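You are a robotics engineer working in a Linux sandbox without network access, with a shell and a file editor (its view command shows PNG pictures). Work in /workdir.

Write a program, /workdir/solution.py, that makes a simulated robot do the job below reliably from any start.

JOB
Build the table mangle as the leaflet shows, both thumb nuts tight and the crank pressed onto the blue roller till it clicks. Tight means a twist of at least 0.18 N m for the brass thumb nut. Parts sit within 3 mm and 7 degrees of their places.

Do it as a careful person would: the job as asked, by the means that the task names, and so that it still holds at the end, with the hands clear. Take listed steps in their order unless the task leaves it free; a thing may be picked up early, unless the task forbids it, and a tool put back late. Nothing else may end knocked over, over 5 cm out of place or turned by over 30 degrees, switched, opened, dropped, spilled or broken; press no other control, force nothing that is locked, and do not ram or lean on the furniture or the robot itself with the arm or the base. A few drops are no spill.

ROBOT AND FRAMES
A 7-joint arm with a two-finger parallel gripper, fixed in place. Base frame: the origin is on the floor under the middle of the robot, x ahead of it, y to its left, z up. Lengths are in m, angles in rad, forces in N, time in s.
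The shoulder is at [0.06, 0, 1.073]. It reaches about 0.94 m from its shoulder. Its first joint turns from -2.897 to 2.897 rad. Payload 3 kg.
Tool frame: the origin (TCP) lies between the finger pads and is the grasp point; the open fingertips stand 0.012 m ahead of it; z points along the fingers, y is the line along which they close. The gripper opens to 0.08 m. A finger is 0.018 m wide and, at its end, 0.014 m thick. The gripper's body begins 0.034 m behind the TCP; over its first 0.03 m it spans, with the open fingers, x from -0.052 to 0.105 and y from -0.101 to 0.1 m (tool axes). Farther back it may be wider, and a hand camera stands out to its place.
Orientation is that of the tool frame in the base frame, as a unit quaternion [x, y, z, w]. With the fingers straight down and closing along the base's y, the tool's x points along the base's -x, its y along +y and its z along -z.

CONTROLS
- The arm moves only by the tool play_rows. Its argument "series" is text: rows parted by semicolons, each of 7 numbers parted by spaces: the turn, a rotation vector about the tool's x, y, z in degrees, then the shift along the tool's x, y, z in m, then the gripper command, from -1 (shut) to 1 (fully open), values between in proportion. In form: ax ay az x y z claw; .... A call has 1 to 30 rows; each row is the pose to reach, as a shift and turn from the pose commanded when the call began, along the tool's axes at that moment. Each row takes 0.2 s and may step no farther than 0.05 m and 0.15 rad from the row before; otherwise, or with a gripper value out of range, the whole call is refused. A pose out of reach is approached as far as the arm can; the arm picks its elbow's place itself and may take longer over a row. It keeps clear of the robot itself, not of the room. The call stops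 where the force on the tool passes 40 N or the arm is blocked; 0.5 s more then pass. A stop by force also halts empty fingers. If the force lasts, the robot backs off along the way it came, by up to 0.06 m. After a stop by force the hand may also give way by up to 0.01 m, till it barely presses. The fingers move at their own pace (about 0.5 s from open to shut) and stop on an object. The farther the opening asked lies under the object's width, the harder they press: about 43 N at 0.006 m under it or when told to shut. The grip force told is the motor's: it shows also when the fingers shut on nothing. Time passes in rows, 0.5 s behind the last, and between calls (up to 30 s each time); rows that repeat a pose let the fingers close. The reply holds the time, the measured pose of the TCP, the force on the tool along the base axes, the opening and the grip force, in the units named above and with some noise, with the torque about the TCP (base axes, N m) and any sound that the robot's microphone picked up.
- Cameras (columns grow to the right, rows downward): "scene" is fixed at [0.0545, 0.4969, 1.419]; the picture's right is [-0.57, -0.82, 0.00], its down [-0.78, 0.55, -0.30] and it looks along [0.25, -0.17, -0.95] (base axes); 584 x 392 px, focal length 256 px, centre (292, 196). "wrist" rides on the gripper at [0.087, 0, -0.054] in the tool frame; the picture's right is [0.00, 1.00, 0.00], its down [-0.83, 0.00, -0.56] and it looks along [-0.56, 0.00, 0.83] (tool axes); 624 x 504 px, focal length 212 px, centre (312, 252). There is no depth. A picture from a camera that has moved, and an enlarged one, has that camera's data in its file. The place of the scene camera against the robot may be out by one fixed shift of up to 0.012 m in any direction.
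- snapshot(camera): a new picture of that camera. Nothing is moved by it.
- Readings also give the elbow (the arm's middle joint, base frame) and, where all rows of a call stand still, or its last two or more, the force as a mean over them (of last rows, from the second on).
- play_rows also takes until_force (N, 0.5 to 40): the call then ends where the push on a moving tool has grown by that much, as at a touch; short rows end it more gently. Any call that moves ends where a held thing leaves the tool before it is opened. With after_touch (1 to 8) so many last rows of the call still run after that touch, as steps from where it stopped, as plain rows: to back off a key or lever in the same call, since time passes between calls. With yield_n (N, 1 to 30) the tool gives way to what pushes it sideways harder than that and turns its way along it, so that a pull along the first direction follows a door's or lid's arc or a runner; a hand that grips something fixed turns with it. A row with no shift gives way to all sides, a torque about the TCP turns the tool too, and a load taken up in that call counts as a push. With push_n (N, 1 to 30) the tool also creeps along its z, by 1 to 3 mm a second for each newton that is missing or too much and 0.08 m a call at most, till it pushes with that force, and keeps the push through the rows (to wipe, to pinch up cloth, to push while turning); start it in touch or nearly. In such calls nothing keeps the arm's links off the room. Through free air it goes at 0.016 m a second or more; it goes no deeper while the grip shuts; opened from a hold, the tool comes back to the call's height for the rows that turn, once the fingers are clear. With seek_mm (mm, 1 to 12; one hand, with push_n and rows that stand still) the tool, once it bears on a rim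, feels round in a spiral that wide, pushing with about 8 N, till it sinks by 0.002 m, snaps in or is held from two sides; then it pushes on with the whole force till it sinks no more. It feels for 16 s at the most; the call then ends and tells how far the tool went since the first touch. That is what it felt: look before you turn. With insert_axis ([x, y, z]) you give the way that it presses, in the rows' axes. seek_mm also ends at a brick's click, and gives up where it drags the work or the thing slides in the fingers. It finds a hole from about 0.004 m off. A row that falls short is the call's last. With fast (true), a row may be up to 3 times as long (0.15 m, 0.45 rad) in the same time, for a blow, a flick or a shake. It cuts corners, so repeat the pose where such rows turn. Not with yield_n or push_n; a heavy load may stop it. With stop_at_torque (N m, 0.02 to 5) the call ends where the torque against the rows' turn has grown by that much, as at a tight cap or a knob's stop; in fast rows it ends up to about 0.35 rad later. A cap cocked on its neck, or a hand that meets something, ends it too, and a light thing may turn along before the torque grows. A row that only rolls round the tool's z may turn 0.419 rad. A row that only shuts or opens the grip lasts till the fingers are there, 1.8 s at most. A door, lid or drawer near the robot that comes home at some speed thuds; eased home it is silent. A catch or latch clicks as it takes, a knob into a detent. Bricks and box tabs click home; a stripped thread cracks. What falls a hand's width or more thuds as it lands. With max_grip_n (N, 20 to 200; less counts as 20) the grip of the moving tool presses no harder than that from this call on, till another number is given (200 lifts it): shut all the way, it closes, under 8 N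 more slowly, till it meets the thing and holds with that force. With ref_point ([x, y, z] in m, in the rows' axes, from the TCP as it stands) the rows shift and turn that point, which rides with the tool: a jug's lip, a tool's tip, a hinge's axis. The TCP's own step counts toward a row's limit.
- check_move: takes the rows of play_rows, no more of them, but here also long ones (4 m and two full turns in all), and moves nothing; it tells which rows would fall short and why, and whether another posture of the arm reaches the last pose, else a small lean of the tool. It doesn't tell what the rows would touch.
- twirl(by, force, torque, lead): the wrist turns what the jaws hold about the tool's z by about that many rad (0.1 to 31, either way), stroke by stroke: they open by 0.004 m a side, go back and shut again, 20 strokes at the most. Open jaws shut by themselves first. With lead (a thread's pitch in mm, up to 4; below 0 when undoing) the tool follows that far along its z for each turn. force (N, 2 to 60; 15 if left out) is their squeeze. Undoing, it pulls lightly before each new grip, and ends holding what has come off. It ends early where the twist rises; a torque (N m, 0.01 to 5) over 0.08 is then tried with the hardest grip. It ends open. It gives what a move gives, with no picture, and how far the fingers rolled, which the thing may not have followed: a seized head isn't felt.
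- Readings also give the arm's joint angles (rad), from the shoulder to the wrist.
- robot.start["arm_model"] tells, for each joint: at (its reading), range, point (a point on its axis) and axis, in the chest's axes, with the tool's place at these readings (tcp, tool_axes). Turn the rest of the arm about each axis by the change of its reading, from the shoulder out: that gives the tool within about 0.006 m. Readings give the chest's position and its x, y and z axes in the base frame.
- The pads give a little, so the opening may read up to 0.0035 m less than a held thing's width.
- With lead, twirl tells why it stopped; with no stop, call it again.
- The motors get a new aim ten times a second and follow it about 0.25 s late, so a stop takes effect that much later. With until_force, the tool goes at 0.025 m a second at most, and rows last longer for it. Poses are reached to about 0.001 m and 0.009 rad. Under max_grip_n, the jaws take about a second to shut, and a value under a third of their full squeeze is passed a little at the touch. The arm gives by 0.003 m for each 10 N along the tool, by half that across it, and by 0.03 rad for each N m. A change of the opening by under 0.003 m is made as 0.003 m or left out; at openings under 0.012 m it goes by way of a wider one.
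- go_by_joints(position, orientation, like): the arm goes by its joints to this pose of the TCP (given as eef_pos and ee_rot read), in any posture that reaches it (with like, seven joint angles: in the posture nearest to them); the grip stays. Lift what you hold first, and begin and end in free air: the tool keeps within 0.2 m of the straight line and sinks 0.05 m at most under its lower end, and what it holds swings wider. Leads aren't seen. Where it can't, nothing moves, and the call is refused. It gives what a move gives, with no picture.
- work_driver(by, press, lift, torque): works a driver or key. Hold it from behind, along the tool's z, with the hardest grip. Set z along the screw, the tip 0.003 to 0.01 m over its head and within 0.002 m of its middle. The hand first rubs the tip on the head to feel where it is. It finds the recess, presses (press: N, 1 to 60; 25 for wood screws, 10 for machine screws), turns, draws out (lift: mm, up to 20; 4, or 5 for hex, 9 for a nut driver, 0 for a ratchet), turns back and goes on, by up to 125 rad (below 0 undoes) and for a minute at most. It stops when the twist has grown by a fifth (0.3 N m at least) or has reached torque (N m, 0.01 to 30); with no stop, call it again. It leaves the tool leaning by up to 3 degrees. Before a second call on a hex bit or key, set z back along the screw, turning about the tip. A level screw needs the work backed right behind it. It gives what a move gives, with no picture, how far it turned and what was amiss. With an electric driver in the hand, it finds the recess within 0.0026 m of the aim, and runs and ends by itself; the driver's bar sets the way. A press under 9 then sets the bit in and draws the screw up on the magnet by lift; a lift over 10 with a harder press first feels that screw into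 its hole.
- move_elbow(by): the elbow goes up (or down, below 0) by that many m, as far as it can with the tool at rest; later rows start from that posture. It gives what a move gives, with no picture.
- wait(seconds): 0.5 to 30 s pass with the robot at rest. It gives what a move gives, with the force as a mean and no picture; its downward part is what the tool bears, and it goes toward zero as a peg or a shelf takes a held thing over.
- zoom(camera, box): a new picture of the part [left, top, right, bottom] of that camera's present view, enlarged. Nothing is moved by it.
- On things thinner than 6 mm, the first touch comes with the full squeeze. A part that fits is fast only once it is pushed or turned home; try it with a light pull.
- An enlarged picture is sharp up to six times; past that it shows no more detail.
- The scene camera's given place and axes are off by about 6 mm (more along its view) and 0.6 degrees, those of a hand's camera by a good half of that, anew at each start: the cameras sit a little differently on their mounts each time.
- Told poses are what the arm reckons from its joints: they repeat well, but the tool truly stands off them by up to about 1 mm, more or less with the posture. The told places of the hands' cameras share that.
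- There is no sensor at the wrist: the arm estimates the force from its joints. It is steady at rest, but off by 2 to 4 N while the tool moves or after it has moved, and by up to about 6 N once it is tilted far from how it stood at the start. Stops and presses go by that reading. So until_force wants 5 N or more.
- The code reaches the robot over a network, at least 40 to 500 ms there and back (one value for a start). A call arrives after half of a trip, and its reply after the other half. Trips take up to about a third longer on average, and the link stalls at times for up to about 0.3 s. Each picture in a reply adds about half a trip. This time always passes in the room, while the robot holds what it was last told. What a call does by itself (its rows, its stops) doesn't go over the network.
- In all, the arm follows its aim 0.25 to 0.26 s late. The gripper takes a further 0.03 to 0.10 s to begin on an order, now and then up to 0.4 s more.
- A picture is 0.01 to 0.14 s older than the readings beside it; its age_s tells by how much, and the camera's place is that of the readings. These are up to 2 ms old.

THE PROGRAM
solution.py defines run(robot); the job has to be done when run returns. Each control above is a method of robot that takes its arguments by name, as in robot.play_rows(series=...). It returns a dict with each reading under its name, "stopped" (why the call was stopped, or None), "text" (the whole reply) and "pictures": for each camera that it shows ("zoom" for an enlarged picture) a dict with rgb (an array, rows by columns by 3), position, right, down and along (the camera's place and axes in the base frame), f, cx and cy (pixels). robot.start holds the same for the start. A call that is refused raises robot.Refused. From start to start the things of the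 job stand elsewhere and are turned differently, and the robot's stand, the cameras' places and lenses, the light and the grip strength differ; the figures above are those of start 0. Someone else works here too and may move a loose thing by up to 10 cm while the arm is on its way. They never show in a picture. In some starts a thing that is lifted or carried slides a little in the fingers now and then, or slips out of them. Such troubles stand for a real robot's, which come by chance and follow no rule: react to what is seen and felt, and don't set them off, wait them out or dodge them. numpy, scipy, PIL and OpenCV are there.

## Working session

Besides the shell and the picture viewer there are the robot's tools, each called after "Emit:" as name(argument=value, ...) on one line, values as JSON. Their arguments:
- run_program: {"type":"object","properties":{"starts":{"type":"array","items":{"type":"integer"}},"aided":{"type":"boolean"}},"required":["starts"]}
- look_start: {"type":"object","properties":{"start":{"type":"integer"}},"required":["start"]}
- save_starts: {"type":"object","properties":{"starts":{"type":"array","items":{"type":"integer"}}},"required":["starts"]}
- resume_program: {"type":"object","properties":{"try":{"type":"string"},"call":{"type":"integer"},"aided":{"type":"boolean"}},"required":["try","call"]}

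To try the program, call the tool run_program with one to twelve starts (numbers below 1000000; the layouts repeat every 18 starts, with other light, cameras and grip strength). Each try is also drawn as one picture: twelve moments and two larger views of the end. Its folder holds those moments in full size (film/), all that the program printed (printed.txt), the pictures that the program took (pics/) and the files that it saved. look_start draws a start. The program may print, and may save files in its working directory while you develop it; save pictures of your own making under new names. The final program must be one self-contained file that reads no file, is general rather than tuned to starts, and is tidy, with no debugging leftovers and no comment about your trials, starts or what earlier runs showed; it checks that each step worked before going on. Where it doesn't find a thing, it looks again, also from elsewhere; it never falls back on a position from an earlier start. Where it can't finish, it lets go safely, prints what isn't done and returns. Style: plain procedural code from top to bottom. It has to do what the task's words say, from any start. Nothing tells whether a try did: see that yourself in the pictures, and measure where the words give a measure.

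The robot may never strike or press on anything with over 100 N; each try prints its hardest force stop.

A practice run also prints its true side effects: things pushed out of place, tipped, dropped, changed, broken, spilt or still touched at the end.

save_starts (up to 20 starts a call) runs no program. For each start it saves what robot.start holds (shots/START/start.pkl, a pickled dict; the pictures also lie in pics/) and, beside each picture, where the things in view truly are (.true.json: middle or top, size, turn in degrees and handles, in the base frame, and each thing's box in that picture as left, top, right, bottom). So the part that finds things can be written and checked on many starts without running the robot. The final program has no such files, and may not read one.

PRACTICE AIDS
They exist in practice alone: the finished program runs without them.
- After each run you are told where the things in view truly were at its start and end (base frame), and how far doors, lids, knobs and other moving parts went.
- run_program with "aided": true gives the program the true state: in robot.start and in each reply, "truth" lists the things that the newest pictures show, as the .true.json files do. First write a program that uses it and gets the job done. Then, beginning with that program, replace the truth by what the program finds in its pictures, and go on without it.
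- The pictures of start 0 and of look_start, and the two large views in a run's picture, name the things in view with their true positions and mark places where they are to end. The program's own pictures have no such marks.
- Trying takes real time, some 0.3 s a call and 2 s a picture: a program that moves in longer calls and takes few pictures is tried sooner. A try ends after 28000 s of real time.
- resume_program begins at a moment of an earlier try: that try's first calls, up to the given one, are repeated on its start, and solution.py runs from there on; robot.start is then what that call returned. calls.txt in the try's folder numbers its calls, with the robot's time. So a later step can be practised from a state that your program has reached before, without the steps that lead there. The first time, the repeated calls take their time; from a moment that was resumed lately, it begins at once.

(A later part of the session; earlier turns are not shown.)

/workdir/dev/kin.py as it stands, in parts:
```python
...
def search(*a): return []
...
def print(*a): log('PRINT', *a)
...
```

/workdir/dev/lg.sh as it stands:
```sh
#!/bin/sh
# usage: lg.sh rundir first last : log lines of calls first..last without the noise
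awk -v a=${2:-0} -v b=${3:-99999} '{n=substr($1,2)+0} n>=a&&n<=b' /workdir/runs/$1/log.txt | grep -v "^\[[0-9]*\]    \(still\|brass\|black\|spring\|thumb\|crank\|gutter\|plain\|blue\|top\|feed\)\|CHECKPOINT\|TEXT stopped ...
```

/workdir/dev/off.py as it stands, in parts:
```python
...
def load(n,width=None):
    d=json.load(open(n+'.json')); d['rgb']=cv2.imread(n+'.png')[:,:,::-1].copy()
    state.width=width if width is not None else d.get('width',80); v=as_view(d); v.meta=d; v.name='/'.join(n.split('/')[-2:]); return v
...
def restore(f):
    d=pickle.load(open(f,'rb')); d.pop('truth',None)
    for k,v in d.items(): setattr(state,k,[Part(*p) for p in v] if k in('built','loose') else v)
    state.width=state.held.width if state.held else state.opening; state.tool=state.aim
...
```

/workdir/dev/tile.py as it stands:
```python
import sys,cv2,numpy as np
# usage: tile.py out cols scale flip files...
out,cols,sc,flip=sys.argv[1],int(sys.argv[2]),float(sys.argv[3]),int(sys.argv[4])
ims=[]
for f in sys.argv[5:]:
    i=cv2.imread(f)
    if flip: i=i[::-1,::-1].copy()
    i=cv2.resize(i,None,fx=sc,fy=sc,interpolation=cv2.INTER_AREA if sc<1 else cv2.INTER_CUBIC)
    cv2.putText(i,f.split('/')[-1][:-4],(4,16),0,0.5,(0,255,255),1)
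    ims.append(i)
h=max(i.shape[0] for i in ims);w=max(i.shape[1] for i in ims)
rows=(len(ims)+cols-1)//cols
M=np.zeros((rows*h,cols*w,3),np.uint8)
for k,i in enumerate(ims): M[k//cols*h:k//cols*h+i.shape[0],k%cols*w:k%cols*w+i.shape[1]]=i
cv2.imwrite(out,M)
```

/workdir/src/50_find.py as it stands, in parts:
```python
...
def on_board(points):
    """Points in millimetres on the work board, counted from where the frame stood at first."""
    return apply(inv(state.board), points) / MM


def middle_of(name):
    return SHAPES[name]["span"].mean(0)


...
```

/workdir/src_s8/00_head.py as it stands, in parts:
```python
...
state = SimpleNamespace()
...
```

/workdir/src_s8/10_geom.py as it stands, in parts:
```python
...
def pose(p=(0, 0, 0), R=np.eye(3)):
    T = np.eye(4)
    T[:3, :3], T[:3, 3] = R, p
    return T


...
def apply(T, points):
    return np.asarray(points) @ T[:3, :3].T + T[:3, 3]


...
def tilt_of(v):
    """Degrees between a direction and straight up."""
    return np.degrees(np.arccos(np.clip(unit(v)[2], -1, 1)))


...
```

Emit:
run_program(starts=[72,74,77,82,83,84], aided=true)

```text
start 72: the program ran to its end; ended at 223 s after 99 calls; force stops 0; side effects: none; picture: runs/035_start72/film.png
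truly, at the start (base frame, m): table mangle frame middle [0.483, 0.525, 0.808], turned -45.0 degrees; mangle gutter middle [0.407, 0.332, 0.737], turned -172.0 degrees; plain roller middle [0.721, 0.318, 0.748], turned -133.0 degrees; drive roller middle [0.676, 0.257, 0.748], turned -137.0 degrees; brass bearing middle [0.231, 0.585, 0.736], turned 159.0 degrees; black bearing middle [0.153, 0.683, 0.745], turned 179.0 degrees; coil spring middle [0.325, 0.608, 0.741], turned -45.0 degrees; brass bearing middle [0.226, 0.409, 0.736], turned 44.0 degrees; black bearing middle [0.124, 0.734, 0.741], turned 31.0 degrees; coil spring middle [0.081, 0.653, 0.741], turned 24.0 degrees; mangle top bar middle [0.298, 0.759, 0.742], turned -39.0 degrees; feed shelf middle [0.148, 0.559, 0.757], turned -45.0 degrees; brass thumb nut middle [0.069, 0.711, 0.73], turned 50.0 degrees; brass thumb nut middle [0.302, 0.552, 0.737], turned -6.0 degrees; black roller crank middle [0.508, 0.134, 0.74], turned -172.0 degrees; grey work board middle [0.431, 0.431, 0.732], turned -45.0 degrees
truly, at the end (base frame, m): table mangle frame middle [0.483, 0.525, 0.808], turned -45.0 degrees; mangle gutter middle [0.39, 0.332, 0.737], turned -61.0 degrees; plain roller middle [0.721, 0.318, 0.748], turned -133.0 degrees; drive roller middle [0.676, 0.257, 0.748], turned -137.0 degrees; brass bearing middle [0.231, 0.585, 0.736], turned 159.0 degrees; black bearing middle [0.153, 0.683, 0.745], turned 179.0 degrees; coil spring middle [0.325, 0.608, 0.741], turned -45.0 degrees; brass bearing middle [0.226, 0.409, 0.736], turned 44.0 degrees; black bearing middle [0.124, 0.734, 0.741], turned 31.0 degrees; mangle top bar middle [0.298, 0.759, 0.742], turned -39.0 degrees; feed shelf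 middle [0.149, 0.559, 0.757], turned -45.0 degrees; brass thumb nut middle [0.069, 0.711, 0.73], turned 50.0 degrees; brass thumb nut middle [0.302, 0.552, 0.737], turned -6.0 degrees; black roller crank middle [0.508, 0.134, 0.74], turned -172.0 degrees; grey work board middle [0.431, 0.431, 0.732], turned -45.0 degrees
Trying again: the gutter met something in front of its place.
Trying again: the mangle's frame does not show where it stood.
Trying again: the mangle's frame does not show where it stood.
Trying again: the mangle's frame does not show where it stood.
Trying again: the mangle's frame does not show where it stood.
Trying again: the mangle's frame does not show where it stood.
Trying again: the mangle's frame does not show where it stood.
Trying again: the mangle's frame does not show where it stood.
Not done: the gutter could not be fitted; still to be fitted: gutter, brass bearing, brass bearing, plain roller, blue roller, black bearing, black bearing, spring, spring, top bar, thumb nut, thumb nut, crank, feed shelf.

start 74: the program ran to its end; ended at 531 s after 152 calls; force stops 0; side effects: wr pan is still touched; picture: runs/035_start74/film.png
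truly, at the start (base frame, m): table mangle frame middle [0.613, 0.03, 0.808], turned -90.0 degrees; mangle gutter middle [0.453, 0.087, 0.737], turned 82.0 degrees; plain roller middle [0.635, -0.285, 0.748], turned -178.0 degrees; drive roller middle [0.56, -0.296, 0.748], turned 178.0 degrees; brass bearing middle [0.363, 0.004, 0.736], turned 67.0 degrees; black bearing middle [0.325, 0.349, 0.736], turned 176.0 degrees; coil spring middle [0.56, 0.2, 0.741], turned -90.0 degrees; brass bearing middle [0.466, 0.297, 0.736], turned 45.0 degrees; black bearing middle [0.462, 0.423, 0.741], turned 167.0 degrees; coil spring middle [0.468, 0.242, 0.741], turned 78.0 degrees; mangle top bar middle [0.635, 0.295, 0.742], turned -90.0 degrees; feed shelf middle [0.4, 0.29, 0.757], turned -90.0 degrees; brass thumb nut middle [0.327, 0.304, 0.73], turned 99.0 degrees; brass thumb nut middle [0.545, 0.427, 0.737], turned -25.0 degrees; black roller crank middle [0.49, -0.093, 0.739], turned 7.0 degrees; grey work board middle [0.51, 0.0, 0.732], turned -90.0 degrees
truly, at the end (base frame, m): table mangle frame middle [0.614, 0.03, 0.808], turned -90.0 degrees; mangle gutter middle [0.496, 0.121, 0.852], turned 111.0 degrees; plain roller middle [0.635, -0.285, 0.748], turned -178.0 degrees; drive roller middle [0.56, -0.296, 0.748], turned 178.0 degrees; brass bearing middle [0.363, 0.004, 0.736], turned 67.0 degrees; black bearing middle [0.325, 0.349, 0.736], turned 176.0 degrees; coil spring middle [0.56, 0.2, 0.741], turned -90.0 degrees; brass bearing middle [0.466, 0.297, 0.736], turned 45.0 degrees; black bearing middle [0.462, 0.423, 0.741], turned 167.0 degrees; coil spring middle [0.468, 0.242, 0.741], turned 78.0 degrees; mangle top bar middle [0.635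, 0.295, 0.742], turned -90.0 degrees; feed shelf middle [0.4, 0.29, 0.757], turned -90.0 degrees; brass thumb nut middle [0.545, 0.427, 0.737], turned -25.0 degrees; black roller crank middle [0.49, -0.093, 0.739], turned 7.0 degrees; grey work board middle [0.51, 0.0, 0.732], turned -90.0 degrees; mangle leaflet middle [0.869, 0.089, 0.853], turned -81.0 degrees
Trying again: the gutter met something in front of its place.
Trying again: the gutter met something in front of its place.
Trying again: no clear way was found.
Trying again: no clear way was found.
Trying again: no clear way was found.
Trying again: no clear way was found.
Trying again: no clear way was found.
Trying again: no clear way was found.
Not done: the gutter could not be fitted; no clear way was found; still to be fitted: gutter, brass bearing, brass bearing, plain roller, blue roller, black bearing, black bearing, spring, spring, top bar, thumb nut, thumb nut, crank, feed shelf.

start 77: the program crashed; ended at 288 s after 126 calls; force stops 0; side effects: none; picture: runs/035_start77/film.png
truly, at the start (base frame, m): table mangle frame middle [0.491, 0.517, 0.808], turned -45.0 degrees; mangle gutter middle [0.418, 0.294, 0.737], turned 16.0 degrees; plain roller middle [0.728, 0.308, 0.748], turned -134.0 degrees; drive roller middle [0.683, 0.247, 0.748], turned -137.0 degrees; brass bearing middle [0.206, 0.446, 0.736], turned 26.0 degrees; black bearing middle [0.134, 0.469, 0.736], turned -106.0 degrees; coil spring middle [0.333, 0.6, 0.741], turned -45.0 degrees; brass bearing middle [0.28, 0.488, 0.736], turned -155.0 degrees; black bearing middle [0.068, 0.54, 0.738], turned 178.0 degrees; coil spring middle [0.118, 0.721, 0.741], turned 150.0 degrees; mangle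 top bar middle [0.32, 0.721, 0.742], turned -45.0 degrees; feed shelf middle [0.1, 0.61, 0.757], turned -52.0 degrees; brass thumb nut middle [0.26, 0.609, 0.737], turned -25.0 degrees; brass thumb nut middle [0.27, 0.67, 0.737], turned 22.0 degrees; black roller crank middle [0.58, 0.145, 0.739], turned -169.0 degrees
truly, at the end (base frame, m): table mangle frame middle [0.491, 0.517, 0.808], turned -45.0 degrees; mangle gutter middle [0.497, 0.523, 0.749], turned -45.0 degrees; plain roller middle [0.728, 0.308, 0.748], turned -134.0 degrees; drive roller middle [0.683, 0.247, 0.748], turned -137.0 degrees; brass bearing middle [0.206, 0.446, 0.736], turned 25.0 degrees; black bearing middle [0.134, 0.469, 0.736], turned -106.0 degrees; coil spring middle [0.333, 0.6, 0.741], turned -45.0 degrees; brass bearing middle [0.427, 0.594, 0.766], turned 135.0 degrees; black bearing middle [0.068, 0.54, 0.738], turned 178.0 degrees; coil spring middle [0.118, 0.721, 0.741], turned 150.0 degrees; mangle top bar middle [0.32, 0.721, 0.742], turned -45.0 degrees; feed shelf middle [0.1, 0.61, 0.757], turned -52.0 degrees; brass thumb nut middle [0.26, 0.609, 0.737], turned -25.0 degrees; brass thumb nut middle [0.27, 0.67, 0.737], turned 22.0 degrees; black roller crank middle [0.58, 0.145, 0.739], turned -169.0 degrees; grey work board middle [0.439, 0.423, 0.732], turned -45.0 degrees
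Trying again: the brass bearing has slipped out of the fingers.
Traceback (most recent call last):
  File "solution.py", line 2135, in carry_out
    fetch(step)
    ~~~~~^^^^^^
  File "solution.py", line 1790, in fetch
    return pick(part, grip)
  File "solution.py", line 1700, in pick
    draw_back()
    ~~~~~~~~~^^
  File "solution.py", line 1154, in draw_back
    move(pose(way * max(0, (start - state.aim)[:3, 3] @ way)) @ state.aim, step=10)
    ~~~~^^^^^^^^^^^^^^^^^^^^^^^^^^^^^^^^^^^^^^^^^^^^^^^^^^^^^^^^^^^^^^^^^^^^^^^^^^^
  File "solution.py", line 437, in move
    follow(path)
    ~~~~~~^^^^^^
  File "solution.py", line 441, in follow
    if not play(path + path[-1:]):
           ~~~~^^^^^^^^^^^^^^^^^^
  File "solution.py", line 426, in play
    check_hold(reply)
    ~~~~~~~~~~^^^^^^^
  File "solution.py", line 416, in check_hold
    raise Trouble("the %s has slipped out of the fingers" % state.slipped.name)
<run_path>.Trouble: the brass bearing has slipped out of the fingers

During handling of the above exception, another exception occurred:

Traceback (most recent call last):
  File "solution.py", line 2184, in run
    carry_out(number)
    ~~~~~~~~~^^^^^^^^
  File "solution.py", line 2140, in carry_out
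    log('TROUBLE', trouble); checkpoint()  # dev
                             ~~~~~~~~~~^^
  File "solution.py", line 2222, in checkpoint
    pickle.dump(d, open('cp%03d.pkl' % state.calls, 'wb'))
    ~~~~~~~~~~~^^^^^^^^^^^^^^^^^^^^^^^^^^^^^^^^^^^^^^^^^^^
_pickle.PicklingError: Can't pickle <class '<run_path>.Part'>: import of module '<run_path>' failed

start 82: the program ran to its end; ended at 510 s after 212 calls; force stops 0; side effects: none; picture: runs/035_start82/film.png
truly, at the start (base frame, m): table mangle frame middle [0.49, 0.52, 0.808], turned -46.0 degrees; mangle gutter middle [0.443, 0.246, 0.737], turned -32.0 degrees; plain roller middle [0.725, 0.309, 0.748], turned -134.0 degrees; drive roller middle [0.679, 0.249, 0.748], turned -138.0 degrees; brass bearing middle [0.226, 0.584, 0.736], turned -69.0 degrees; black bearing middle [0.294, 0.59, 0.741], turned 31.0 degrees; coil spring middle [0.334, 0.605, 0.741], turned -46.0 degrees; brass bearing middle [0.134, 0.667, 0.736], turned -31.0 degrees; black bearing middle [0.052, 0.544, 0.732], turned 54.0 degrees; coil spring middle [0.377, 0.474, 0.741], turned 9.0 degrees; mangle top bar middle [0.331, 0.707, 0.742], turned 125.0 degrees; feed shelf middle [0.156, 0.558, 0.757], turned -46.0 degrees; brass thumb nut middle [0.23, 0.453, 0.737], turned 138.0 degrees; brass thumb nut middle [0.357, 0.515, 0.737], turned -76.0 degrees; black roller crank middle [0.498, 0.337, 0.739], turned -123.0 degrees
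truly, at the end (base frame, m): table mangle frame middle [0.49, 0.52, 0.808], turned -46.0 degrees; mangle gutter middle [0.496, 0.526, 0.749], turned -46.0 degrees; plain roller middle [0.725, 0.309, 0.748], turned -134.0 degrees; drive roller middle [0.679, 0.249, 0.748], turned -138.0 degrees; brass bearing middle [0.163, 0.523, 0.736], turned -67.0 degrees; black bearing middle [0.294, 0.59, 0.741], turned 31.0 degrees; coil spring middle [0.334, 0.605, 0.741], turned -46.0 degrees; brass bearing middle [0.427, 0.598, 0.766], turned 134.0 degrees; black bearing middle [0.052, 0.544, 0.732], turned 54.0 degrees; coil spring middle [0.377, 0.474, 0.741], turned 9.0 degrees; mangle top bar middle [0.331, 0.707, 0.742], turned 125.0 degrees; feed shelf middle [0.156, 0.558, 0.757], turned -46.0 degrees; brass thumb nut middle [0.23, 0.453, 0.737], turned 138.0 degrees; brass thumb nut middle [0.357, 0.515, 0.737], turned -76.0 degrees; black roller crank middle [0.498, 0.337, 0.739], turned -123.0 degrees; grey work board middle [0.437, 0.427, 0.732], turned -46.0 degrees
Trying again: the brass bearing is no longer where it was.
Trying again: no brass bearing was found.
Trying again: no brass bearing was found.
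Trying again: no brass bearing was found.
Trying again: no brass bearing was found.
Trying again: no brass bearing was found.
Trying again: no brass bearing was found.
Trying again: no brass bearing was found.
Trying again: no brass bearing was found.
Not done: the brass bearing could not be fitted; still to be fitted: brass bearing, plain roller, blue roller, black bearing, black bearing, spring, spring, top bar, thumb nut, thumb nut, crank, feed shelf.

start 83: the program crashed; ended at 595 s after 246 calls; force stops 0; side effects: none; picture: runs/035_start83/film.png
truly, at the start (base frame, m): table mangle frame middle [0.412, -0.459, 0.808], turned -135.0 degrees; mangle gutter middle [0.187, -0.447, 0.737], turned 72.0 degrees; plain roller middle [0.203, -0.696, 0.748], turned 136.0 degrees; drive roller middle [0.142, -0.651, 0.748], turned 133.0 degrees; brass bearing middle [0.233, -0.232, 0.732], turned 60.0 degrees; black bearing middle [0.562, -0.056, 0.741], turned -135.0 degrees; coil spring middle [0.495, -0.301, 0.741], turned -135.0 degrees; brass bearing middle [0.486, -0.171, 0.736], turned 36.0 degrees; black bearing middle [0.695, -0.148, 0.738], turned 104.0 degrees; coil spring middle [0.443, -0.019, 0.728], turned 46.0 degrees; mangle top bar middle [0.615, -0.288, 0.742], turned -135.0 degrees; feed shelf middle [0.414, -0.15, 0.757], turned 47.0 degrees; brass thumb nut middle [0.514, -0.133, 0.737], turned 172.0 degrees; brass thumb nut middle [0.434, -0.27, 0.737], turned 142.0 degrees; black roller crank middle [0.047, -0.629, 0.739], turned -32.0 degrees
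truly, at the end (base frame, m): table mangle frame middle [0.411, -0.459, 0.808], turned -135.0 degrees; mangle gutter middle [0.417, -0.465, 0.749], turned 44.0 degrees; plain roller middle [0.417, -0.466, 0.78], turned 135.0 degrees; drive roller middle [0.409, -0.473, 0.818], turned -45.0 degrees; black bearing middle [0.562, -0.057, 0.741], turned -132.0 degrees; coil spring middle [0.495, -0.301, 0.741], turned -135.0 degrees; brass bearing middle [0.489, -0.395, 0.766], turned -137.0 degrees; black bearing middle [0.695, -0.148, 0.738], turned 104.0 degrees; coil spring middle [0.443, -0.019, 0.728], turned 46.0 degrees; mangle top bar middle [0.615, -0.288, 0.742], turned -135.0 degrees; feed shelf middle [0.414, -0.15, 0.757], turned 47.0 degrees; brass thumb nut middle [0.514, -0.133, 0.737], turned 172.0 degrees; brass thumb nut middle [0.434, -0.27, 0.737], turned 142.0 degrees; black roller crank middle [0.047, -0.629, 0.739], turned -32.0 degrees; grey work board middle [0.318, -0.406, 0.732], turned -135.0 degrees
Trying again: the black bearing has slipped out of the fingers.
Traceback (most recent call last):
  File "solution.py", line 2135, in carry_out
    fetch(step)
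    ~~~~~^^^^^^
  File "solution.py", line 1790, in fetch
    return pick(part, grip)
  File "solution.py", line 1700, in pick
    draw_back()
    ~~~~~~~~~^^
  File "solution.py", line 1154, in draw_back
    move(pose(way * max(0, (start - state.aim)[:3, 3] @ way)) @ state.aim, step=10)
    ~~~~^^^^^^^^^^^^^^^^^^^^^^^^^^^^^^^^^^^^^^^^^^^^^^^^^^^^^^^^^^^^^^^^^^^^^^^^^^^
  File "solution.py", line 437, in move
    follow(path)
    ~~~~~~^^^^^^
  File "solution.py", line 441, in follow
    if not play(path + path[-1:]):
           ~~~~^^^^^^^^^^^^^^^^^^
  File "solution.py", line 426, in play
    check_hold(reply)
    ~~~~~~~~~~^^^^^^^
  File "solution.py", line 416, in check_hold
    raise Trouble("the %s has slipped out of the fingers" % state.slipped.name)
<run_path>.Trouble: the black bearing has slipped out of the fingers

During handling of the above exception, another exception occurred:

Traceback (most recent call last):
  File "solution.py", line 2184, in run
    carry_out(number)
    ~~~~~~~~~^^^^^^^^
  File "solution.py", line 2140, in carry_out
    log('TROUBLE', trouble); checkpoint()  # dev
                             ~~~~~~~~~~^^
  File "solution.py", line 2222, in checkpoint
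    pickle.dump(d, open('cp%03d.pkl' % state.calls, 'wb'))
    ~~~~~~~~~~~^^^^^^^^^^^^^^^^^^^^^^^^^^^^^^^^^^^^^^^^^^^
_pickle.PicklingError: Can't pickle <class '<run_path>.Part'>: import of module '<run_path>' failed

start 84: the program ran to its end; ended at 1415 s after 659 calls; force stops 0; side effects: none; picture: runs/035_start84/film.png
truly, at the start (base frame, m): table mangle frame middle [0.518, 0.49, 0.808], turned -45.0 degrees; mangle gutter middle [0.481, 0.233, 0.737], turned -164.0 degrees; plain roller middle [0.757, 0.283, 0.748], turned -134.0 degrees; drive roller middle [0.712, 0.222, 0.748], turned -137.0 degrees; brass bearing middle [0.371, 0.298, 0.736], turned -141.0 degrees; black bearing middle [0.343, 0.397, 0.741], turned -7.0 degrees; coil spring middle [0.361, 0.573, 0.741], turned -45.0 degrees; brass bearing middle [0.171, 0.61, 0.736], turned 12.0 degrees; black bearing middle [0.213, 0.388, 0.737], turned 146.0 degrees; coil spring middle [0.23, 0.696, 0.741], turned 116.0 degrees; mangle top bar middle [0.346, 0.693, 0.742], turned -45.0 degrees; feed shelf middle [0.145, 0.5, 0.757], turned -45.0 degrees; brass thumb nut middle [0.278, 0.366, 0.737], turned -159.0 degrees; brass thumb nut middle [0.102, 0.673, 0.732], turned 50.0 degrees; black roller crank middle [0.639, 0.119, 0.739], turned -146.0 degrees; grey work board middle [0.467, 0.396, 0.732], turned -45.0 degrees
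truly, at the end (base frame, m): table mangle frame middle [0.518, 0.49, 0.808], turned -45.0 degrees; mangle gutter middle [0.526, 0.496, 0.749], turned 135.0 degrees; plain roller middle [0.525, 0.496, 0.78], turned 45.0 degrees; drive roller middle [0.533, 0.489, 0.818], turned -135.0 degrees; brass bearing middle [0.453, 0.567, 0.766], turned 135.0 degrees; black bearing middle [0.454, 0.566, 0.837], turned -45.0 degrees; brass bearing middle [0.596, 0.425, 0.766], turned -45.0 degrees; black bearing middle [0.595, 0.426, 0.837], turned 135.0 degrees; mangle top bar middle [0.526, 0.496, 0.876], turned 135.0 degrees; feed shelf middle [0.488, 0.459, 0.769], turned -45.0 degrees; brass thumb nut middle [0.468, 0.581, 0.879], turned -170.0 degrees; brass thumb nut middle [0.581, 0.411, 0.879], turned -92.0 degrees; black roller crank middle [0.636, 0.387, 0.789], turned 45.0 degrees; grey work board middle [0.467, 0.396, 0.732], turned -45.0 degrees; mangle leaflet middle [0.642, 0.678, 0.853], turned -34.0 degrees
Trying again: the jaws did not close on the part as they should.
Not done: the gutter may not sit in its place.
```

```bash
cd /workdir; sh dev/lg.sh 035_start72 55 90 200; echo; sh dev/lg.sh 035_start74 60 135 200
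```

```text
[58] match black bearing 0.94 [-345. -130.   15.] lean 0 truth black bearing T0 [-0.3 -0.3 -0.8]
[58] survey done; missing []
[62] match gutter 0.95 [  83. -200.    8.] lean 2 truth gutter T0 [-0.5 -0.6 -0.1]
[62] grip gutter [47.  0. 20.] [0. 1. 0.] tilt -16 69.4
[64] hover fit 0.84 [ 1.6  0.5 -0.8 -0.5 -0.   0.3]
[66] feel 30.0 left -0.7 F [0.9 0.4 1.9] None [-0.1 -0.5 -0.7  0.1 -0.   0. ]
[67] gripped w 55.4 of 55.4 F [0.6 0.5 1.9] [-0.4 -0.3 -0.7  0.  -0.1  0. ]
[68] in hand 0.71/0.64 w 55.4 [-0.9 -0.  -0.1  0.1 -0.   0.4] [-0.4  0.  -0.3  0.2 -0.   0.3]
[69] seat room 4.5
[72] in hand 0.60/0.67 w 55.4 [-0.   0.  -0.  -0.   0.  -0.1] [ 0.4  0.2 -0.5 -0.3  0.1  0. ]
[73] frame here 0.84 [-0.2  0.4 -0.  -0.1 -0.   0. ]
[78] feel 75.0 left 3.4 F [-12.1  -3.8   0.3] None [-1.4 -3.4 -0.3 -0.5  0.  -2.9]
[78] feel -0.0 left 3.4 F [-12.1  -3.8   0.3] None [-1.4 -3.4 -0.3 -0.5  0.  -2.9]
[78] TROUBLE the gutter met something in front of its place
[81] whole frame 0.03 [ 11.3 -14.2   0.2  -0.   -0.    4.3]
[82] whole frame 0.12 [151.6 123.2  -0.2   0.    0.   -3.5]
[82] TROUBLE the mangle's frame does not show where it stood
[83] whole frame 0.03 [14.8 11.6  0.2  0.   0.  -2.5]
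[84] whole frame 0.13 [156.9 145.2   0.1   0.    0.  -30.1]
[84] TROUBLE the mangle's frame does not show where it stood
[85] whole frame 0.03 [ 11.8 -13.8   0.2   0.   -0.    3.9]
[86] whole frame 0.12 [157.  145.3   0.2   0.    0.  -30.2]
[86] TROUBLE the mangle's frame does not show where it stood
[87] whole frame 0.03 [ 11.7 -14.3   0.2  -0.   -0.    4. ]
[88] whole frame 0.13 [156.8 145.3   0.2   0.    0.  -30.5]
[88] TROUBLE the mangle's frame does not show where it stood
[89] whole frame 0.04 [ 11.4 -14.    0.1  -0.   -0.    4.4]
[90] whole frame 0.12 [144.7 130.8   0.2   0.   -0.  -26.3]
[90] TROUBLE the mangle's frame does not show where it stood

[62] match gutter 0.88 [ -58. -170.    8.] lean 0 truth gutter T0 [-1.   0.9 -0.7]
[62] grip gutter [47.  0. 20.] [0. 1. 0.] tilt 8 69.4
[65] hover fit 0.95 [ 0.6  0.9 -0.4 -0.4  0.5  0. ]
[67] feel 30.0 left 0.2 F [-0.9  0.  -1.1] None [ 0.6  0.4  0.2 -0.   0.1 -0.1]
[68] gripped w 55.3 of 55.4 F [-0.3  0.6 -0.4] [ 0.5 -0.5  0.3  0.2  0.1 -0.1]
[69] in hand 0.61/0.82 w 55.3 [ 0.5 -0.4 -0.5  0.   0.3  0.2] [ 2.3 -0.3 -1.1  0.2 -0.1  0.2]
[70] seat room 3.8
[72] in hand 0.79/0.90 w 55.3 [-0.   0.   0.  -0.  -0.   0.1] [-0.4 -0.1  0.5 -0.5 -0.   0.2]
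[73] frame here 0.72 [-1.1 -0.4  0.6  0.   0.  -0. ]
[76] feel 75.0 left 50.8 F [-2.  -0.1 -2.6] STOP [ -0.8 -50.8  -0.5  -0.3  -0.1  -1.8]
[79] feel 50.8 left 3.9 F [-10.6   7.4  -2.6] None [-0.4 -3.9 -0.5 -0.9 -0.1 -4.6]
[79] feel -0.0 left 3.9 F [-10.6   7.4  -2.6] None [-0.4 -3.9 -0.5 -0.9 -0.1 -4.6]
[79] TROUBLE the gutter met something in front of its place
[82] whole frame 0.84 [-0.3  0.2  0.3 -0.   0.   0.1]
[82] seat room 3.7
[85] in hand 0.51/0.80 w 55.4 [-0.  -0.  -0.  -0.   0.   0.1] [ 4.3 -0.7  2.  -0.4  0.6  1. ]
[85] seat room 1.1
[87] in hand 0.82/0.85 w 55.4 [ 0. -0. -0. -0. -0.  0.] [-4.2 -0.2 -0.8 -0.1 -0.2  0.1]
[88] frame here 0.77 [-0.8 -0.2  0.6  0.   0.   0. ]
[91] feel 75.0 left 53.7 F [-2.4  1.6 -2.8] STOP [  0.3 -53.7  -0.7  -0.3  -0.   -0.8]
[93] feel 53.7 left 29.6 F [-3.2 -0.7 -1.3] STOP [ -1.4 -29.6  -1.5  -0.8  -0.   -3.2]
[94] feel 29.6 left 27.6 F [-3.4  1.9 -1.8] STOP [ -1.2 -27.6  -2.5  -1.   -0.   -5.1]
[94] TROUBLE the gutter met something in front of its place
[95] put down gutter [-115.15 -199.11   20.29] tilt 8 lean 0
[95] DETOUR [0.01 0.42 0.13 2.39 0.25 0.34 1.52] [-45.54 -73.94  57.46] [-115.15 -199.1    40.29] 13.65148213725769
[97] DETOUR [ 0.14  0.13  0.23  2.57 -0.07  0.45  0.05] [-136.95 -144.45  130.06] [-115.15 -199.1    40.29] 13.65148213725769
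[98] DETOUR [ 0.17  0.13  0.2   2.57 -0.06  0.45  1.61] [-136.95 -144.45  130.06] [-115.15 -199.1    40.29] 13.65148213725769
[99] DETOUR [ 0.15  0.13  0.22  2.56 -0.07  0.45  0.05] [-136.95 -144.45  130.06] [-115.15 -199.1    40.29] 13.65148213725769
[100] DETOUR [ 0.18  0.13  0.2   2.56 -0.06  0.46  1.62] [-136.95 -144.45  130.06] [-115.15 -199.1    40.29] 13.65148213725769
[101] DETOUR [ 0.16  0.13  0.21  2.56 -0.06  0.46  0.05] [-136.95 -144.45  130.06] [-115.15 -199.1    40.29] 13.65148213725769
[102] DETOUR [ 0.18  0.13  0.19  2.56 -0.06  0.45  1.61] [-136.95 -144.45  130.06] [-115.15 -199.1    40.29] 13.65148213725769
[103] DETOUR [ 0.16  0.13  0.21  2.56 -0.06  0.46  0.05] [-136.95 -144.45  130.06] [-115.15 -199.1    40.29] 13.65148213725769
[104] TROUBLE no clear way was found
[104] put down gutter [-115.15 -199.11   20.29] tilt 8 lean 0
[104] DETOUR [ 0.18  0.13  0.19  2.57 -0.06  0.45  1.61] [-136.95 -144.45  130.06] [-115.15 -199.1    40.29] 13.65148213725769
[105] DETOUR [ 0.16  0.13  0.21  2.56 -0.07  0.45  0.05] [-136.95 -144.45  130.06] [-115.15 -199.1    40.29] 13.65148213725769
[106] DETOUR [ 0.19  0.13  0.19  2.57 -0.06  0.45  1.61] [-136.95 -144.45  130.06] [-115.15 -199.1    40.29] 13.65148213725769
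[107] DETOUR [ 0.17  0.13  0.21  2.56 -0.06  0.46  0.05] [-136.95 -144.45  130.06] [-115.15 -199.1    40.29] 13.65148213725769
[108] DETOUR [ 0.19  0.13  0.18  2.57 -0.05  0.45  1.61] [-136.95 -144.45  130.06] [-115.15 -199.1    40.29] 13.65148213725769
[109] DETOUR [ 0.07  0.13  0.29  2.56 -0.09  0.46  0.07] [-136.95 -144.45  130.06] [-115.15 -199.1    40.29] 13.65148213725769
[110] DETOUR [ 0.1   0.13  0.27  2.57 -0.07  0.45  1.62] [-136.95 -144.45  130.06] [-115.15 -199.1    40.29] 13.65148213725769
[111] DETOUR [ 0.09  0.13  0.28  2.57 -0.09  0.45  0.07] [-136.95 -144.45  130.06] [-115.15 -199.1    40.29] 13.65148213725769
[112] TROUBLE no clear way was found
[112] put down gutter [-115.15 -199.11   20.29] tilt 8 lean 0
[112] DETOUR [ 0.12  0.13  0.25  2.56 -0.07  0.45  1.61] [-136.95 -144.45  130.06] [-115.15 -199.1    40.29] 13.65148213725769
[113] DETOUR [ 0.1   0.13  0.27  2.57 -0.07  0.45  0.06] [-136.95 -144.45  130.06] [-115.15 -199.1    40.29] 13.65148213725769
[114] DETOUR [ 0.13  0.13  0.24  2.57 -0.07  0.45  1.62] [-136.95 -144.45  130.06] [-115.15 -199.1    40.29] 13.65148213725769
[115] DETOUR [ 0.11  0.13  0.26  2.57 -0.08  0.45  0.06] [-136.95 -144.45  130.06] [-115.15 -199.1    40.29] 13.65148213725769
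[116] DETOUR [ 0.14  0.13  0.23  2.57 -0.07  0.45  1.62] [-136.95 -144.45  130.06] [-115.15 -199.1    40.29] 13.65148213725769
[117] DETOUR [ 0.12  0.13  0.25  2.56 -0.07  0.46  0.06] [-136.95 -144.45  130.06] [-115.15 -199.1    40.29] 13.65148213725769
[118] DETOUR [ 0.15  0.13  0.22  2.57 -0.06  0.45  1.61] [-136.95 -144.45  130.06] [-115.15 -199.1    40.29] 13.65148213725769
[119] DETOUR [ 0.04  0.13  0.33  2.57 -0.1   0.45  0.07] [-136.95 -144.45  130.06] [-115.15 -199.1    40.29] 13.65148213725769
[120] TROUBLE no clear way was found
[120] put down gutter [-115.15 -199.11   20.29] tilt 8 lean 0
[120] DETOUR [ 0.07  0.13  0.3   2.57 -0.09  0.45  1.63] [-136.95 -144.45  130.06] [-115.15 -199.1    40.29] 13.65148213725769
[121] DETOUR [ 0.06  0.13  0.31  2.57 -0.09  0.45  0.07] [-136.95 -144.45  130.06] [-115.15 -199.1    40.29] 13.65148213725769
[122] DETOUR [ 0.09  0.13  0.28  2.57 -0.08  0.45  1.62] [-136.95 -144.45  130.06] [-115.15 -199.1    40.29] 13.65148213725769
[123] DETOUR [ 0.07  0.13  0.29  2.57 -0.09  0.45  0.07] [-136.95 -144.45  130.06] [-115.15 -199.1    40.29] 13.65148213725769
[124] DETOUR [ 0.1   0.13  0.27  2.57 -0.07  0.45  1.62] [-136.95 -144.45  130.06] [-115.15 -199.1    40.29] 13.65148213725769
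[125] DETOUR [ 0.09  0.13  0.28  2.57 -0.09  0.45  0.07] [-136.95 -144.45  130.06] [-115.15 -199.1    40.29] 13.65148213725769
[126] DETOUR [ 0.03  0.14  0.34  2.57 -0.09  0.45  1.64] [-136.95 -144.45  130.06] [-115.15 -199.1    40.29] 13.65148213725769
[127] DETOUR [ 0.02  0.14  0.35  2.57 -0.11  0.45  0.09] [-136.95 -144.45  130.06] [-115.15 -199.1    40.29] 13.65148213725769
[128] TROUBLE no clear way was found
[128] put down gutter [-115.15 -199.11   20.29] tilt 8 lean 0
[128] DETOUR [ 0.06  0.13  0.31  2.57 -0.09  0.45  1.63] [-136.95 -144.45  130.06] [-115.15 -199.1    40.29] 13.65148213725769
[129] DETOUR [ 0.04  0.13  0.32  2.57 -0.1   0.45  0.07] [-136.95 -144.45  130.06] [-115.15 -199.1    40.29] 13.65148213725769
[130] DETOUR [ 0.08  0.13  0.29  2.56 -0.09  0.45  1.63] [-136.95 -144.45  130.06] [-115.15 -199.1    40.29] 13.65148213725769
[131] DETOUR [-0.02  0.14  0.39  2.57 -0.12  0.45  0.09] [-136.95 -144.45  130.06] [-115.15 -199.1    40.29] 13.65148213725769
[132] DETOUR [ 0.01  0.14  0.35  2.57 -0.1   0.45  1.64] [-136.95 -144.45  130.06] [-115.15 -199.1    40.29] 13.65148213725769
[133] DETOUR [ 0.01  0.14  0.36  2.56 -0.11  0.46  0.08] [-136.95 -144.45  130.06] [-115.15 -199.1    40.29] 13.65148213725769
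[134] DETOUR [ 0.04  0.13  0.33  2.57 -0.09  0.46  1.63] [-136.95 -144.45  130.06] [-115.15 -199.1    40.29] 13.65148213725769
[135] DETOUR [ 0.03  0.14  0.34  2.56 -0.1   0.46  0.08] [-136.95 -144.45  130.06] [-115.15 -199.1    40.29] 13.65148213725769
```

```bash
cd /workdir && python dev/tile.py dev/t.png 3 0.85 0 runs/035_start72/s064.jpg runs/035_start72/s072.jpg runs/035_start72/s081.jpg runs/035_start74/s069.jpg runs/035_start74/s072.jpg runs/035_start74/s085.jpg; grep -h "calibrated" runs/035_start7[24]/log.txt; grep -h -A12 "grip gutter" runs/03[0-5]*/log.txt | grep -E "grip gutter|hover|in hand|feel 75" | cut -c1-150 | head -60
```

```text
[12] calibrated [0.85 0.82 0.77 0.69 0.78] chi 11 [-3.4  1.5 -4.   0.  -0.2  0.3]
[12] calibrated [0.85 0.82 0.77 0.69 0.78] chi 11 [-3.4  1.5 -4.   0.  -0.2  0.3]
[12] calibrated [0.85 0.82 0.75 0.71 0.78] chi 16 [-1.4  0.2 -0.9 -0.3 -0.4  0.7]
[12] calibrated [0.85 0.82 0.76 0.72 0.77] chi 16 [-1.4  0.2 -0.9 -0.3 -0.4  0.7]
[59] grip gutter [31  0 18] [0. 1. 0.] tilt 0 63.4
[62] hover fit 0.89 [-1.   0.5 -0.2 -0.3  0.  -0. ]
[66] in hand 0.63/0.66 w 55.5 [-0.3 -0.1 -0.4  0.  -0.3 -0.1] [ 0.1 -0.  -0.9  0.4 -0.1  0. ]
[69] in hand 0.60/0.78 w 55.5 [-0.  0. -0.  0. -0.  0.] [-1.5  0.2 -0.8 -0.2 -0.1  0.1]
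[58] grip gutter [-31   0  18] [0. 1. 0.] tilt 0 69.4
[60] hover fit 0.92 [ 0.8 -0.6 -0.3  0.1  0.  -0.1]
[64] in hand 0.66/0.69 w 55.4 [ 0.3  0.1 -0.6  0.  -0.3  0. ] [ 0.7  0.1 -1.1 -0.1 -0.2  0. ]
[63] grip gutter [-31   0  18] [0. 1. 0.] tilt 0 69.4
[65] hover fit 0.92 [ 1.1 -0.9  0.   0.2  0.  -0. ]
[69] in hand 0.61/0.69 w 55.2 [ 0.3 -0.  -0.3  0.   0.   0.1] [ 2.1  0.  -0.6 -0.1  0.   0.2]
[62] grip gutter [31  0 18] [0. 1. 0.] tilt 0 69.4
[65] hover fit 0.86 [-0.2  0.7 -0.4 -0.1  0.2 -0. ]
[69] in hand 0.61/0.76 w 55.1 [-0.2 -0.1 -0.3 -0.  -0.1 -0. ] [ 1.7 -0.1 -0.8  0.2 -0.2  0.1]
[89] grip gutter [31  0 18] [0. 1. 0.] tilt 0 69.4
[91] hover fit 0.78 [-0.1 -0.2 -0.  -0.2 -0.5  0.1]
[95] in hand 0.65/0.67 w 55.1 [-0.2 -0.1  0.1 -0.   0.1  0. ] [-1.7 -0.1  0.8  0.1 -0.   0.3]
[98] in hand 0.70/0.75 w 55.1 [-0. -0. -0.  0.  0.  0.] [ 0.3 -0.1 -0.4  0.1  0.2  0.2]
[27] grip gutter [-31.   0.  18.] [0. 1. 0.] tilt 0 69.4
[29] hover fit 0.84 [ 0.2  0.1 -0.8 -0.7 -0.4 -0. ]
[33] in hand 0.74/0.75 w 55.5 [ 0.   0.  -0.  -0.   0.   0.1] [-2.2  0.   0.1  0.   0.1  0.1]
[58] grip gutter [47.  0. 18.] [0. 1. 0.] tilt -16 69.4
[61] hover fit 0.91 [ 1.2 -0.4  0.4  0.1 -0.   0.1]
[62] grip gutter [-47.   0.  20.] [0. 1. 0.] tilt 8 69.4
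[64] hover fit 0.92 [ 0.8 -1.   0.1  0.5  0.4 -0.1]
[68] in hand 0.69/0.82 w 55.3 [ 0.4 -0.  -0.3 -0.   0.2  0.2] [ 0.8  0.  -1.  -0.6  0.4  0.2]
[72] in hand 0.76/0.81 w 55.3 [-0.  -0.  -0.   0.   0.  -0.1] [ 0.8 -0.1  0.2 -0.1 -0.7  0.1]
[78] feel 75.0 left 0.7 F [-0.2 -1.1  0.3] None [ 0.3 -0.7 -0.8 -0.2 -0.1 -0.2]
[63] grip gutter [47.  0. 20.] [0. 1. 0.] tilt 8 69.4
[65] hover fit 0.91 [ 0.1  0.9 -0.8 -0.6  0.2  0. ]
[69] in hand 0.64/0.80 w 55.4 [ 0.5 -0.  -0.2  0.   0.1 -0.2] [ 1.2 -0.1 -0.8  0.5  0.3  0.1]
[72] in hand 0.73/0.80 w 55.4 [-0.   0.  -0.  -0.   0.   0.1] [-1.   0.   0.2 -0.1 -1.6  0.1]
[78] feel 75.0 left 0.3 F [ 0.3 -0.9  0.9] None [-0.1 -0.3  0.2  0.   0.3 -0. ]
[65] grip gutter [47.  0. 20.] [0. 1. 0.] tilt 8 69.4
[67] hover fit 0.81 [ 0.6  0.9  0.1 -0.  -0.3 -0. ]
[71] in hand 0.68/0.74 w 55.3 [ 0.2  0.2 -0.  -0.   0.1 -0.2] [ 1.6  0.2  0.   0.1 -0.9  0.1]
[74] in hand 0.76/0.85 w 55.3 [ 0. -0.  0.  0. -0.  0.] [ 0.7 -0.1  0.2 -0.1  0.1  0.1]
[80] feel 75.0 left -0.5 F [-0.7 -0.9  0.6] None [-0.2  0.5 -0.1  0.   0.1 -0.1]
[80] grip gutter [-47.   0.  20.] [0. 1. 0.] tilt 8 69.4
[82] hover fit 0.96 [-0.2 -1.2 -0.1  0.1  0.1 -0.1]
[86] in hand 0.64/0.82 w 55.5 [ 0.6 -0.2 -0.4 -0.1  0.1  0.5] [ 1.4 -0.1 -0.9 -0.3 -0.4  0.4]
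[90] in hand 0.72/0.80 w 55.5 [-0.  -0.1 -0.   0.   0.  -0. ] [ 0.1 -0.4  0.4  0.4  0.4  0.2]
[96] feel 75.0 left 0.8 F [ 0.7  1.  -0.9] None [-0.4 -0.8  0.   0.2  0.2  0.3]
[62] grip gutter [47.  0. 20.] [0. 1. 0.] tilt -16 69.4
[64] hover fit 0.84 [ 1.6  0.5 -0.8 -0.5 -0.   0.3]
[68] in hand 0.71/0.64 w 55.4 [-0.9 -0.  -0.1  0.1 -0.   0.4] [-0.4  0.  -0.3  0.2 -0.   0.3]
[72] in hand 0.60/0.67 w 55.4 [-0.   0.  -0.  -0.   0.  -0.1] [ 0.4  0.2 -0.5 -0.3  0.1  0. ]
[78] feel 75.0 left 3.4 F [-12.1  -3.8   0.3] None [-1.4 -3.4 -0.3 -0.5  0.  -2.9]
[62] grip gutter [47.  0. 20.] [0. 1. 0.] tilt 8 69.4
[65] hover fit 0.95 [ 0.6  0.9 -0.4 -0.4  0.5  0. ]
[69] in hand 0.61/0.82 w 55.3 [ 0.5 -0.4 -0.5  0.   0.3  0.2] [ 2.3 -0.3 -1.1  0.2 -0.1  0.2]
[72] in hand 0.79/0.90 w 55.3 [-0.   0.   0.  -0.  -0.   0.1] [-0.4 -0.1  0.5 -0.5 -0.   0.2]
[76] feel 75.0 left 50.8 F [-2.  -0.1 -2.6] stopped in row 6: the force on the tool  [ -0.8 -50.8  -0.5  -0.3  -0.1  -1.8]
[60] grip gutter [-47.   0.  20.] [0. 1. 0.] tilt 8 69.4
[62] hover fit 0.85 [ 0.6  0.4 -0.6 -0.4 -0.5 -0. ]
[66] in hand 0.74/0.82 w 55.4 [ 0.9  0.2 -0.1  0.1 -0.1 -0. ] [ 3.1  0.1 -0.4  0.7  0.3 -0.2]
[69] in hand 0.62/0.71 w 55.4 [-0.  0. -0.  0. -0.  0.] [-0.8 -0.  -1.7 -0.1 -2.6 -0.3]
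[75] feel 75.0 left -0.1 F [ 0.6 -2.7 -1.3] None [ 0.1  0.1 -0.4  0.1  0.  -0.3]
[63] grip gutter [47.  0. 20.] [0. 1. 0.] tilt 8 69.4
[65] hover fit 0.92 [-0.1  1.  -0.  -0.2 -0.1  0.7]
[69] in hand 0.69/0.74 w 55.4 [ 0.1  0.2 -0.2  0.   0.1 -0.3] [ 0.5  0.1 -0.6  0.2 -1.3 -0.2]
```

View /workdir/dev/t.png

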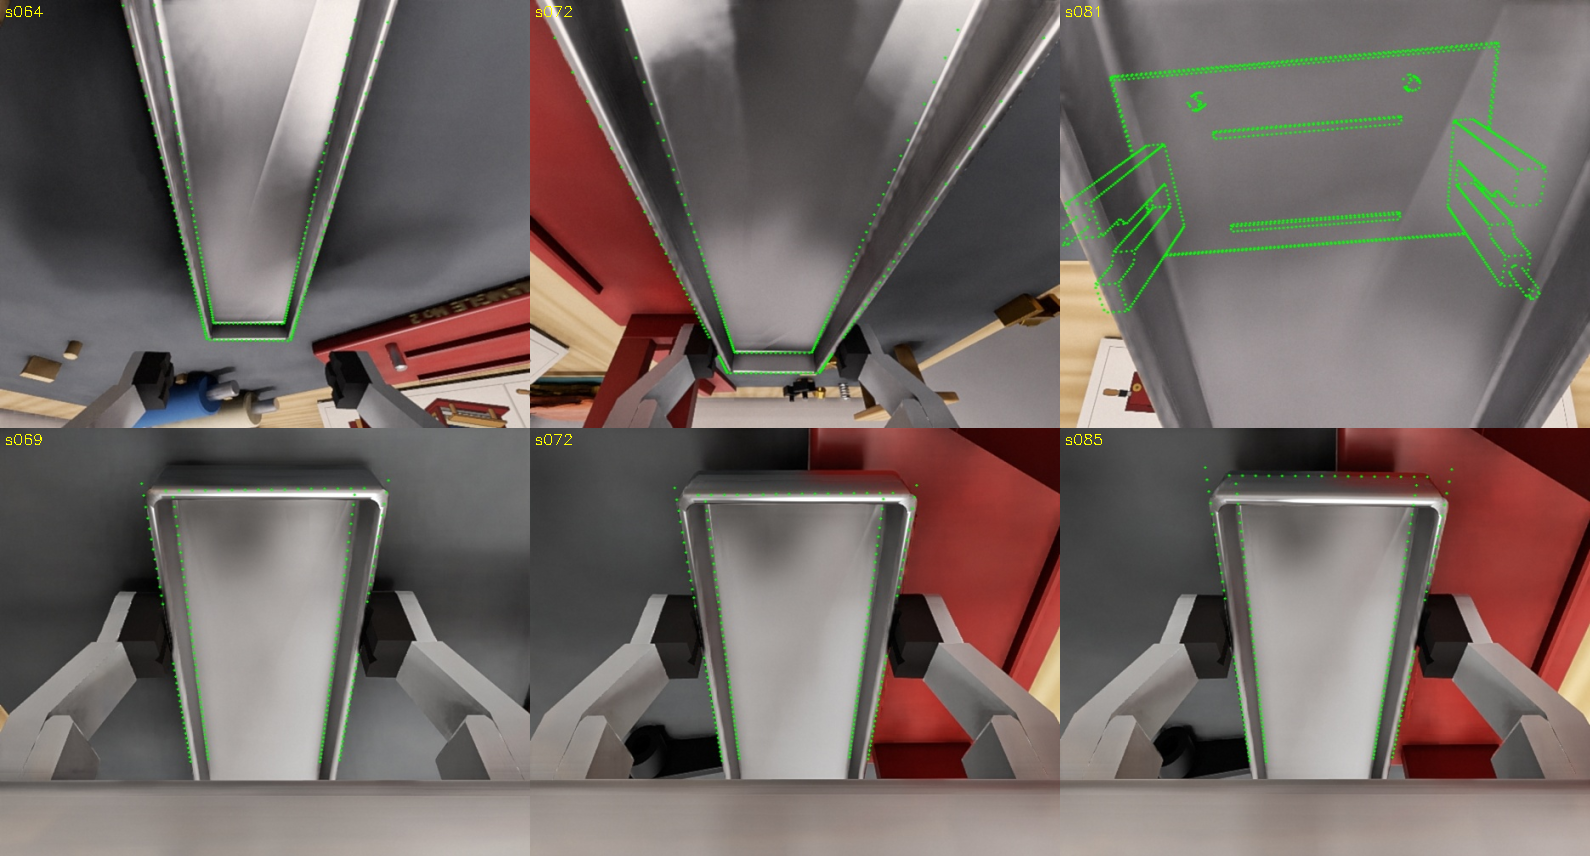

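```bash
cd /workdir && sed -n '/def restore/,$p' dev/off.py; cat > /tmp/g.py <<'EOF'
exec(open('/workdir/dev/off.py').read())
import re
for run,cp in (('035_start72',78),('035_start74',79),('035_start74',94)):
    d=pickle.load(open(f'/workdir/runs/{run}/cp{cp:03d}.pkl','rb')); restore(f'/workdir/runs/{run}/cp{cp:03d}.pkl')
    t=[t for t in d['truth'] if t['n']=='gutter'][0]; F=[t for t in d['truth'] if 'frame' in t['n']][0]
    L=[l for l in open(f'/workdir/runs/{run}/replies.txt') if 'eef_pos' in l and int(l.split()[0])<=t['call']][-1]
    p=eval(re.search(r'eef_pos: (\[.*?\])',L)[1]); q=eval(re.search(r'ee_rot: (\[.*?\])',L)[1]); tool=pose(p,Rotation.from_quat(q).as_matrix())
    G=tool@d['held'].T; c=apply(G,middle_of('gutter'))
    print(run,t['call'],t,'\n believed',on_board(c).round(1),'truth',on_board(t['centre']).round(1),'frame truth',on_board(F['centre']).round(1),'tool',on_board(tool[:3,3]).round(1),'toolx',(tool[:3,0]@state.frame[:3,:3]).round(2), 'pitch', tilt_of(G[:3,0])-90)
EOF
python /tmp/g.py; awk '$1>=73 && $1<=78' runs/035_start72/replies.txt | sed 's/ee_rot[^|]*|//; s/joint angles.*chest axes: [^|]*//' | cut -c1-330
```

```text
def restore(f):
    d=pickle.load(open(f,'rb')); d.pop('truth',None)
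    for k,v in d.items(): setattr(state,k,[Part(*p) for p in v] if k in('built','loose') else v)
    state.width=state.held.width if state.held else state.opening; state.tool=state.aim
def paths(f):
    for l in open(f):
        q0,aim,ser,q1=json.loads(l); aim=np.array(aim)
        rows=[np.array(r.split(),float) for r in ser.split(';')]
        yield np.array(q0),[aim@pose(r[3:6],Rotation.from_rotvec(np.radians(r[:3])).as_matrix()) for r in rows],np.array(q1)
def seen_log(*a): pass
def show(*a): pass
def keep_views(*a): pass
def built_log(*a): pass
def checkpoint(*a): pass
035_start72 78 {'name': 'mangle gutter', 'centre': [0.475, 0.511, 0.775], 'size': [0.184, 0.056, 0.016], 'yaw': -66.0, 'tilt': 1, 'foot_top_z': [0.766, 0.784], 'n': 'gutter', 'call': 78} 
 believed [-1.7 -5.3 45.9] truth [  4.5 -24.4  46.2] frame truth [ 0.3 -8.8 79.2] tool [-47.4  -3.2  57. ] toolx [ 0.96 -0.04 -0.27] pitch 0.03964552011859723
035_start74 79 {'name': 'mangle gutter', 'centre': [0.6, 0.028, 0.775], 'size': [0.184, 0.056, 0.016], 'yaw': 69.0, 'tilt': 1, 'foot_top_z': [0.767, 0.784], 'n': 'gutter', 'call': 79} 
 believed [-1.6 -8.1 46.4] truth [  2.2 -22.3  46.3] frame truth [ 0.2 -9.3 79.3] tool [-45.9  -4.3  57.5] toolx [-0.99  0.08  0.14] pitch 0.0799210661855625
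035_start74 94 {'name': 'mangle gutter', 'centre': [0.585, 0.026, 0.774], 'size': [0.184, 0.056, 0.016], 'yaw': 78.0, 'tilt': 0, 'foot_top_z': [0.765, 0.782], 'n': 'gutter', 'call': 94} 
 believed [ -2.2 -31.6  44.4] truth [  4.2 -37.3  45.3] frame truth [ 0.2 -8.3 79.3] tool [-42.1 -27.7  56.5] toolx [-0.99  0.07  0.13] pitch 0.06940482571874895
73 zoom {'camera': 'wrist', 'box': [0, 0, 475, 384]} 
74 play_rows {} t: 178.7 | eef_pos: [0.4033, 0.5103, 0.7859] |  ft_force: [-1.1, 1.6, 0.2] | ft_torque: [-0.11, 0.02, -0.01] | grip_width: 0.0554 | finger_force: 27.2 | 
75 play_rows {'until_force': 7} t: 179.7 | eef_pos: [0.4072, 0.5143, 0.7861] |  ft_force: [-1.3, -0.1, -0.3] | ft_torque: [0.04, -0.03, -0.09] | grip_width: 0.0554 | finger_force: 27.2 | 
76 play_rows {'until_force': 7} t: 181.5 | eef_pos: [0.4215, 0.5294, 0.7845] |  ft_force: [-6.0, -2.5, -0.2] | ft_torque: [-0.07, -0.05, -0.99] | grip_width: 0.0554 | finger_force: 26.9 | 
77 play_rows {'until_force': 7} t: 183.3 | eef_pos: [0.4362, 0.547, 0.7852] |  ft_force: [-9.7, -1.7, -0.4] | ft_torque: [-0.01, 0.04, -1.35] | grip_width: 0.059 | finger_force: 27.3 | 
78 play_rows {'until_force': 7} t: 185.1 | eef_pos: [0.4532, 0.5626, 0.7858] |  ft_force: [-12.1, -3.8, 0.3] | ft_torque: [0.06, -0.08, -1.64] | grip_width: 0.0639 | finger_force: 27.5 | 
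```

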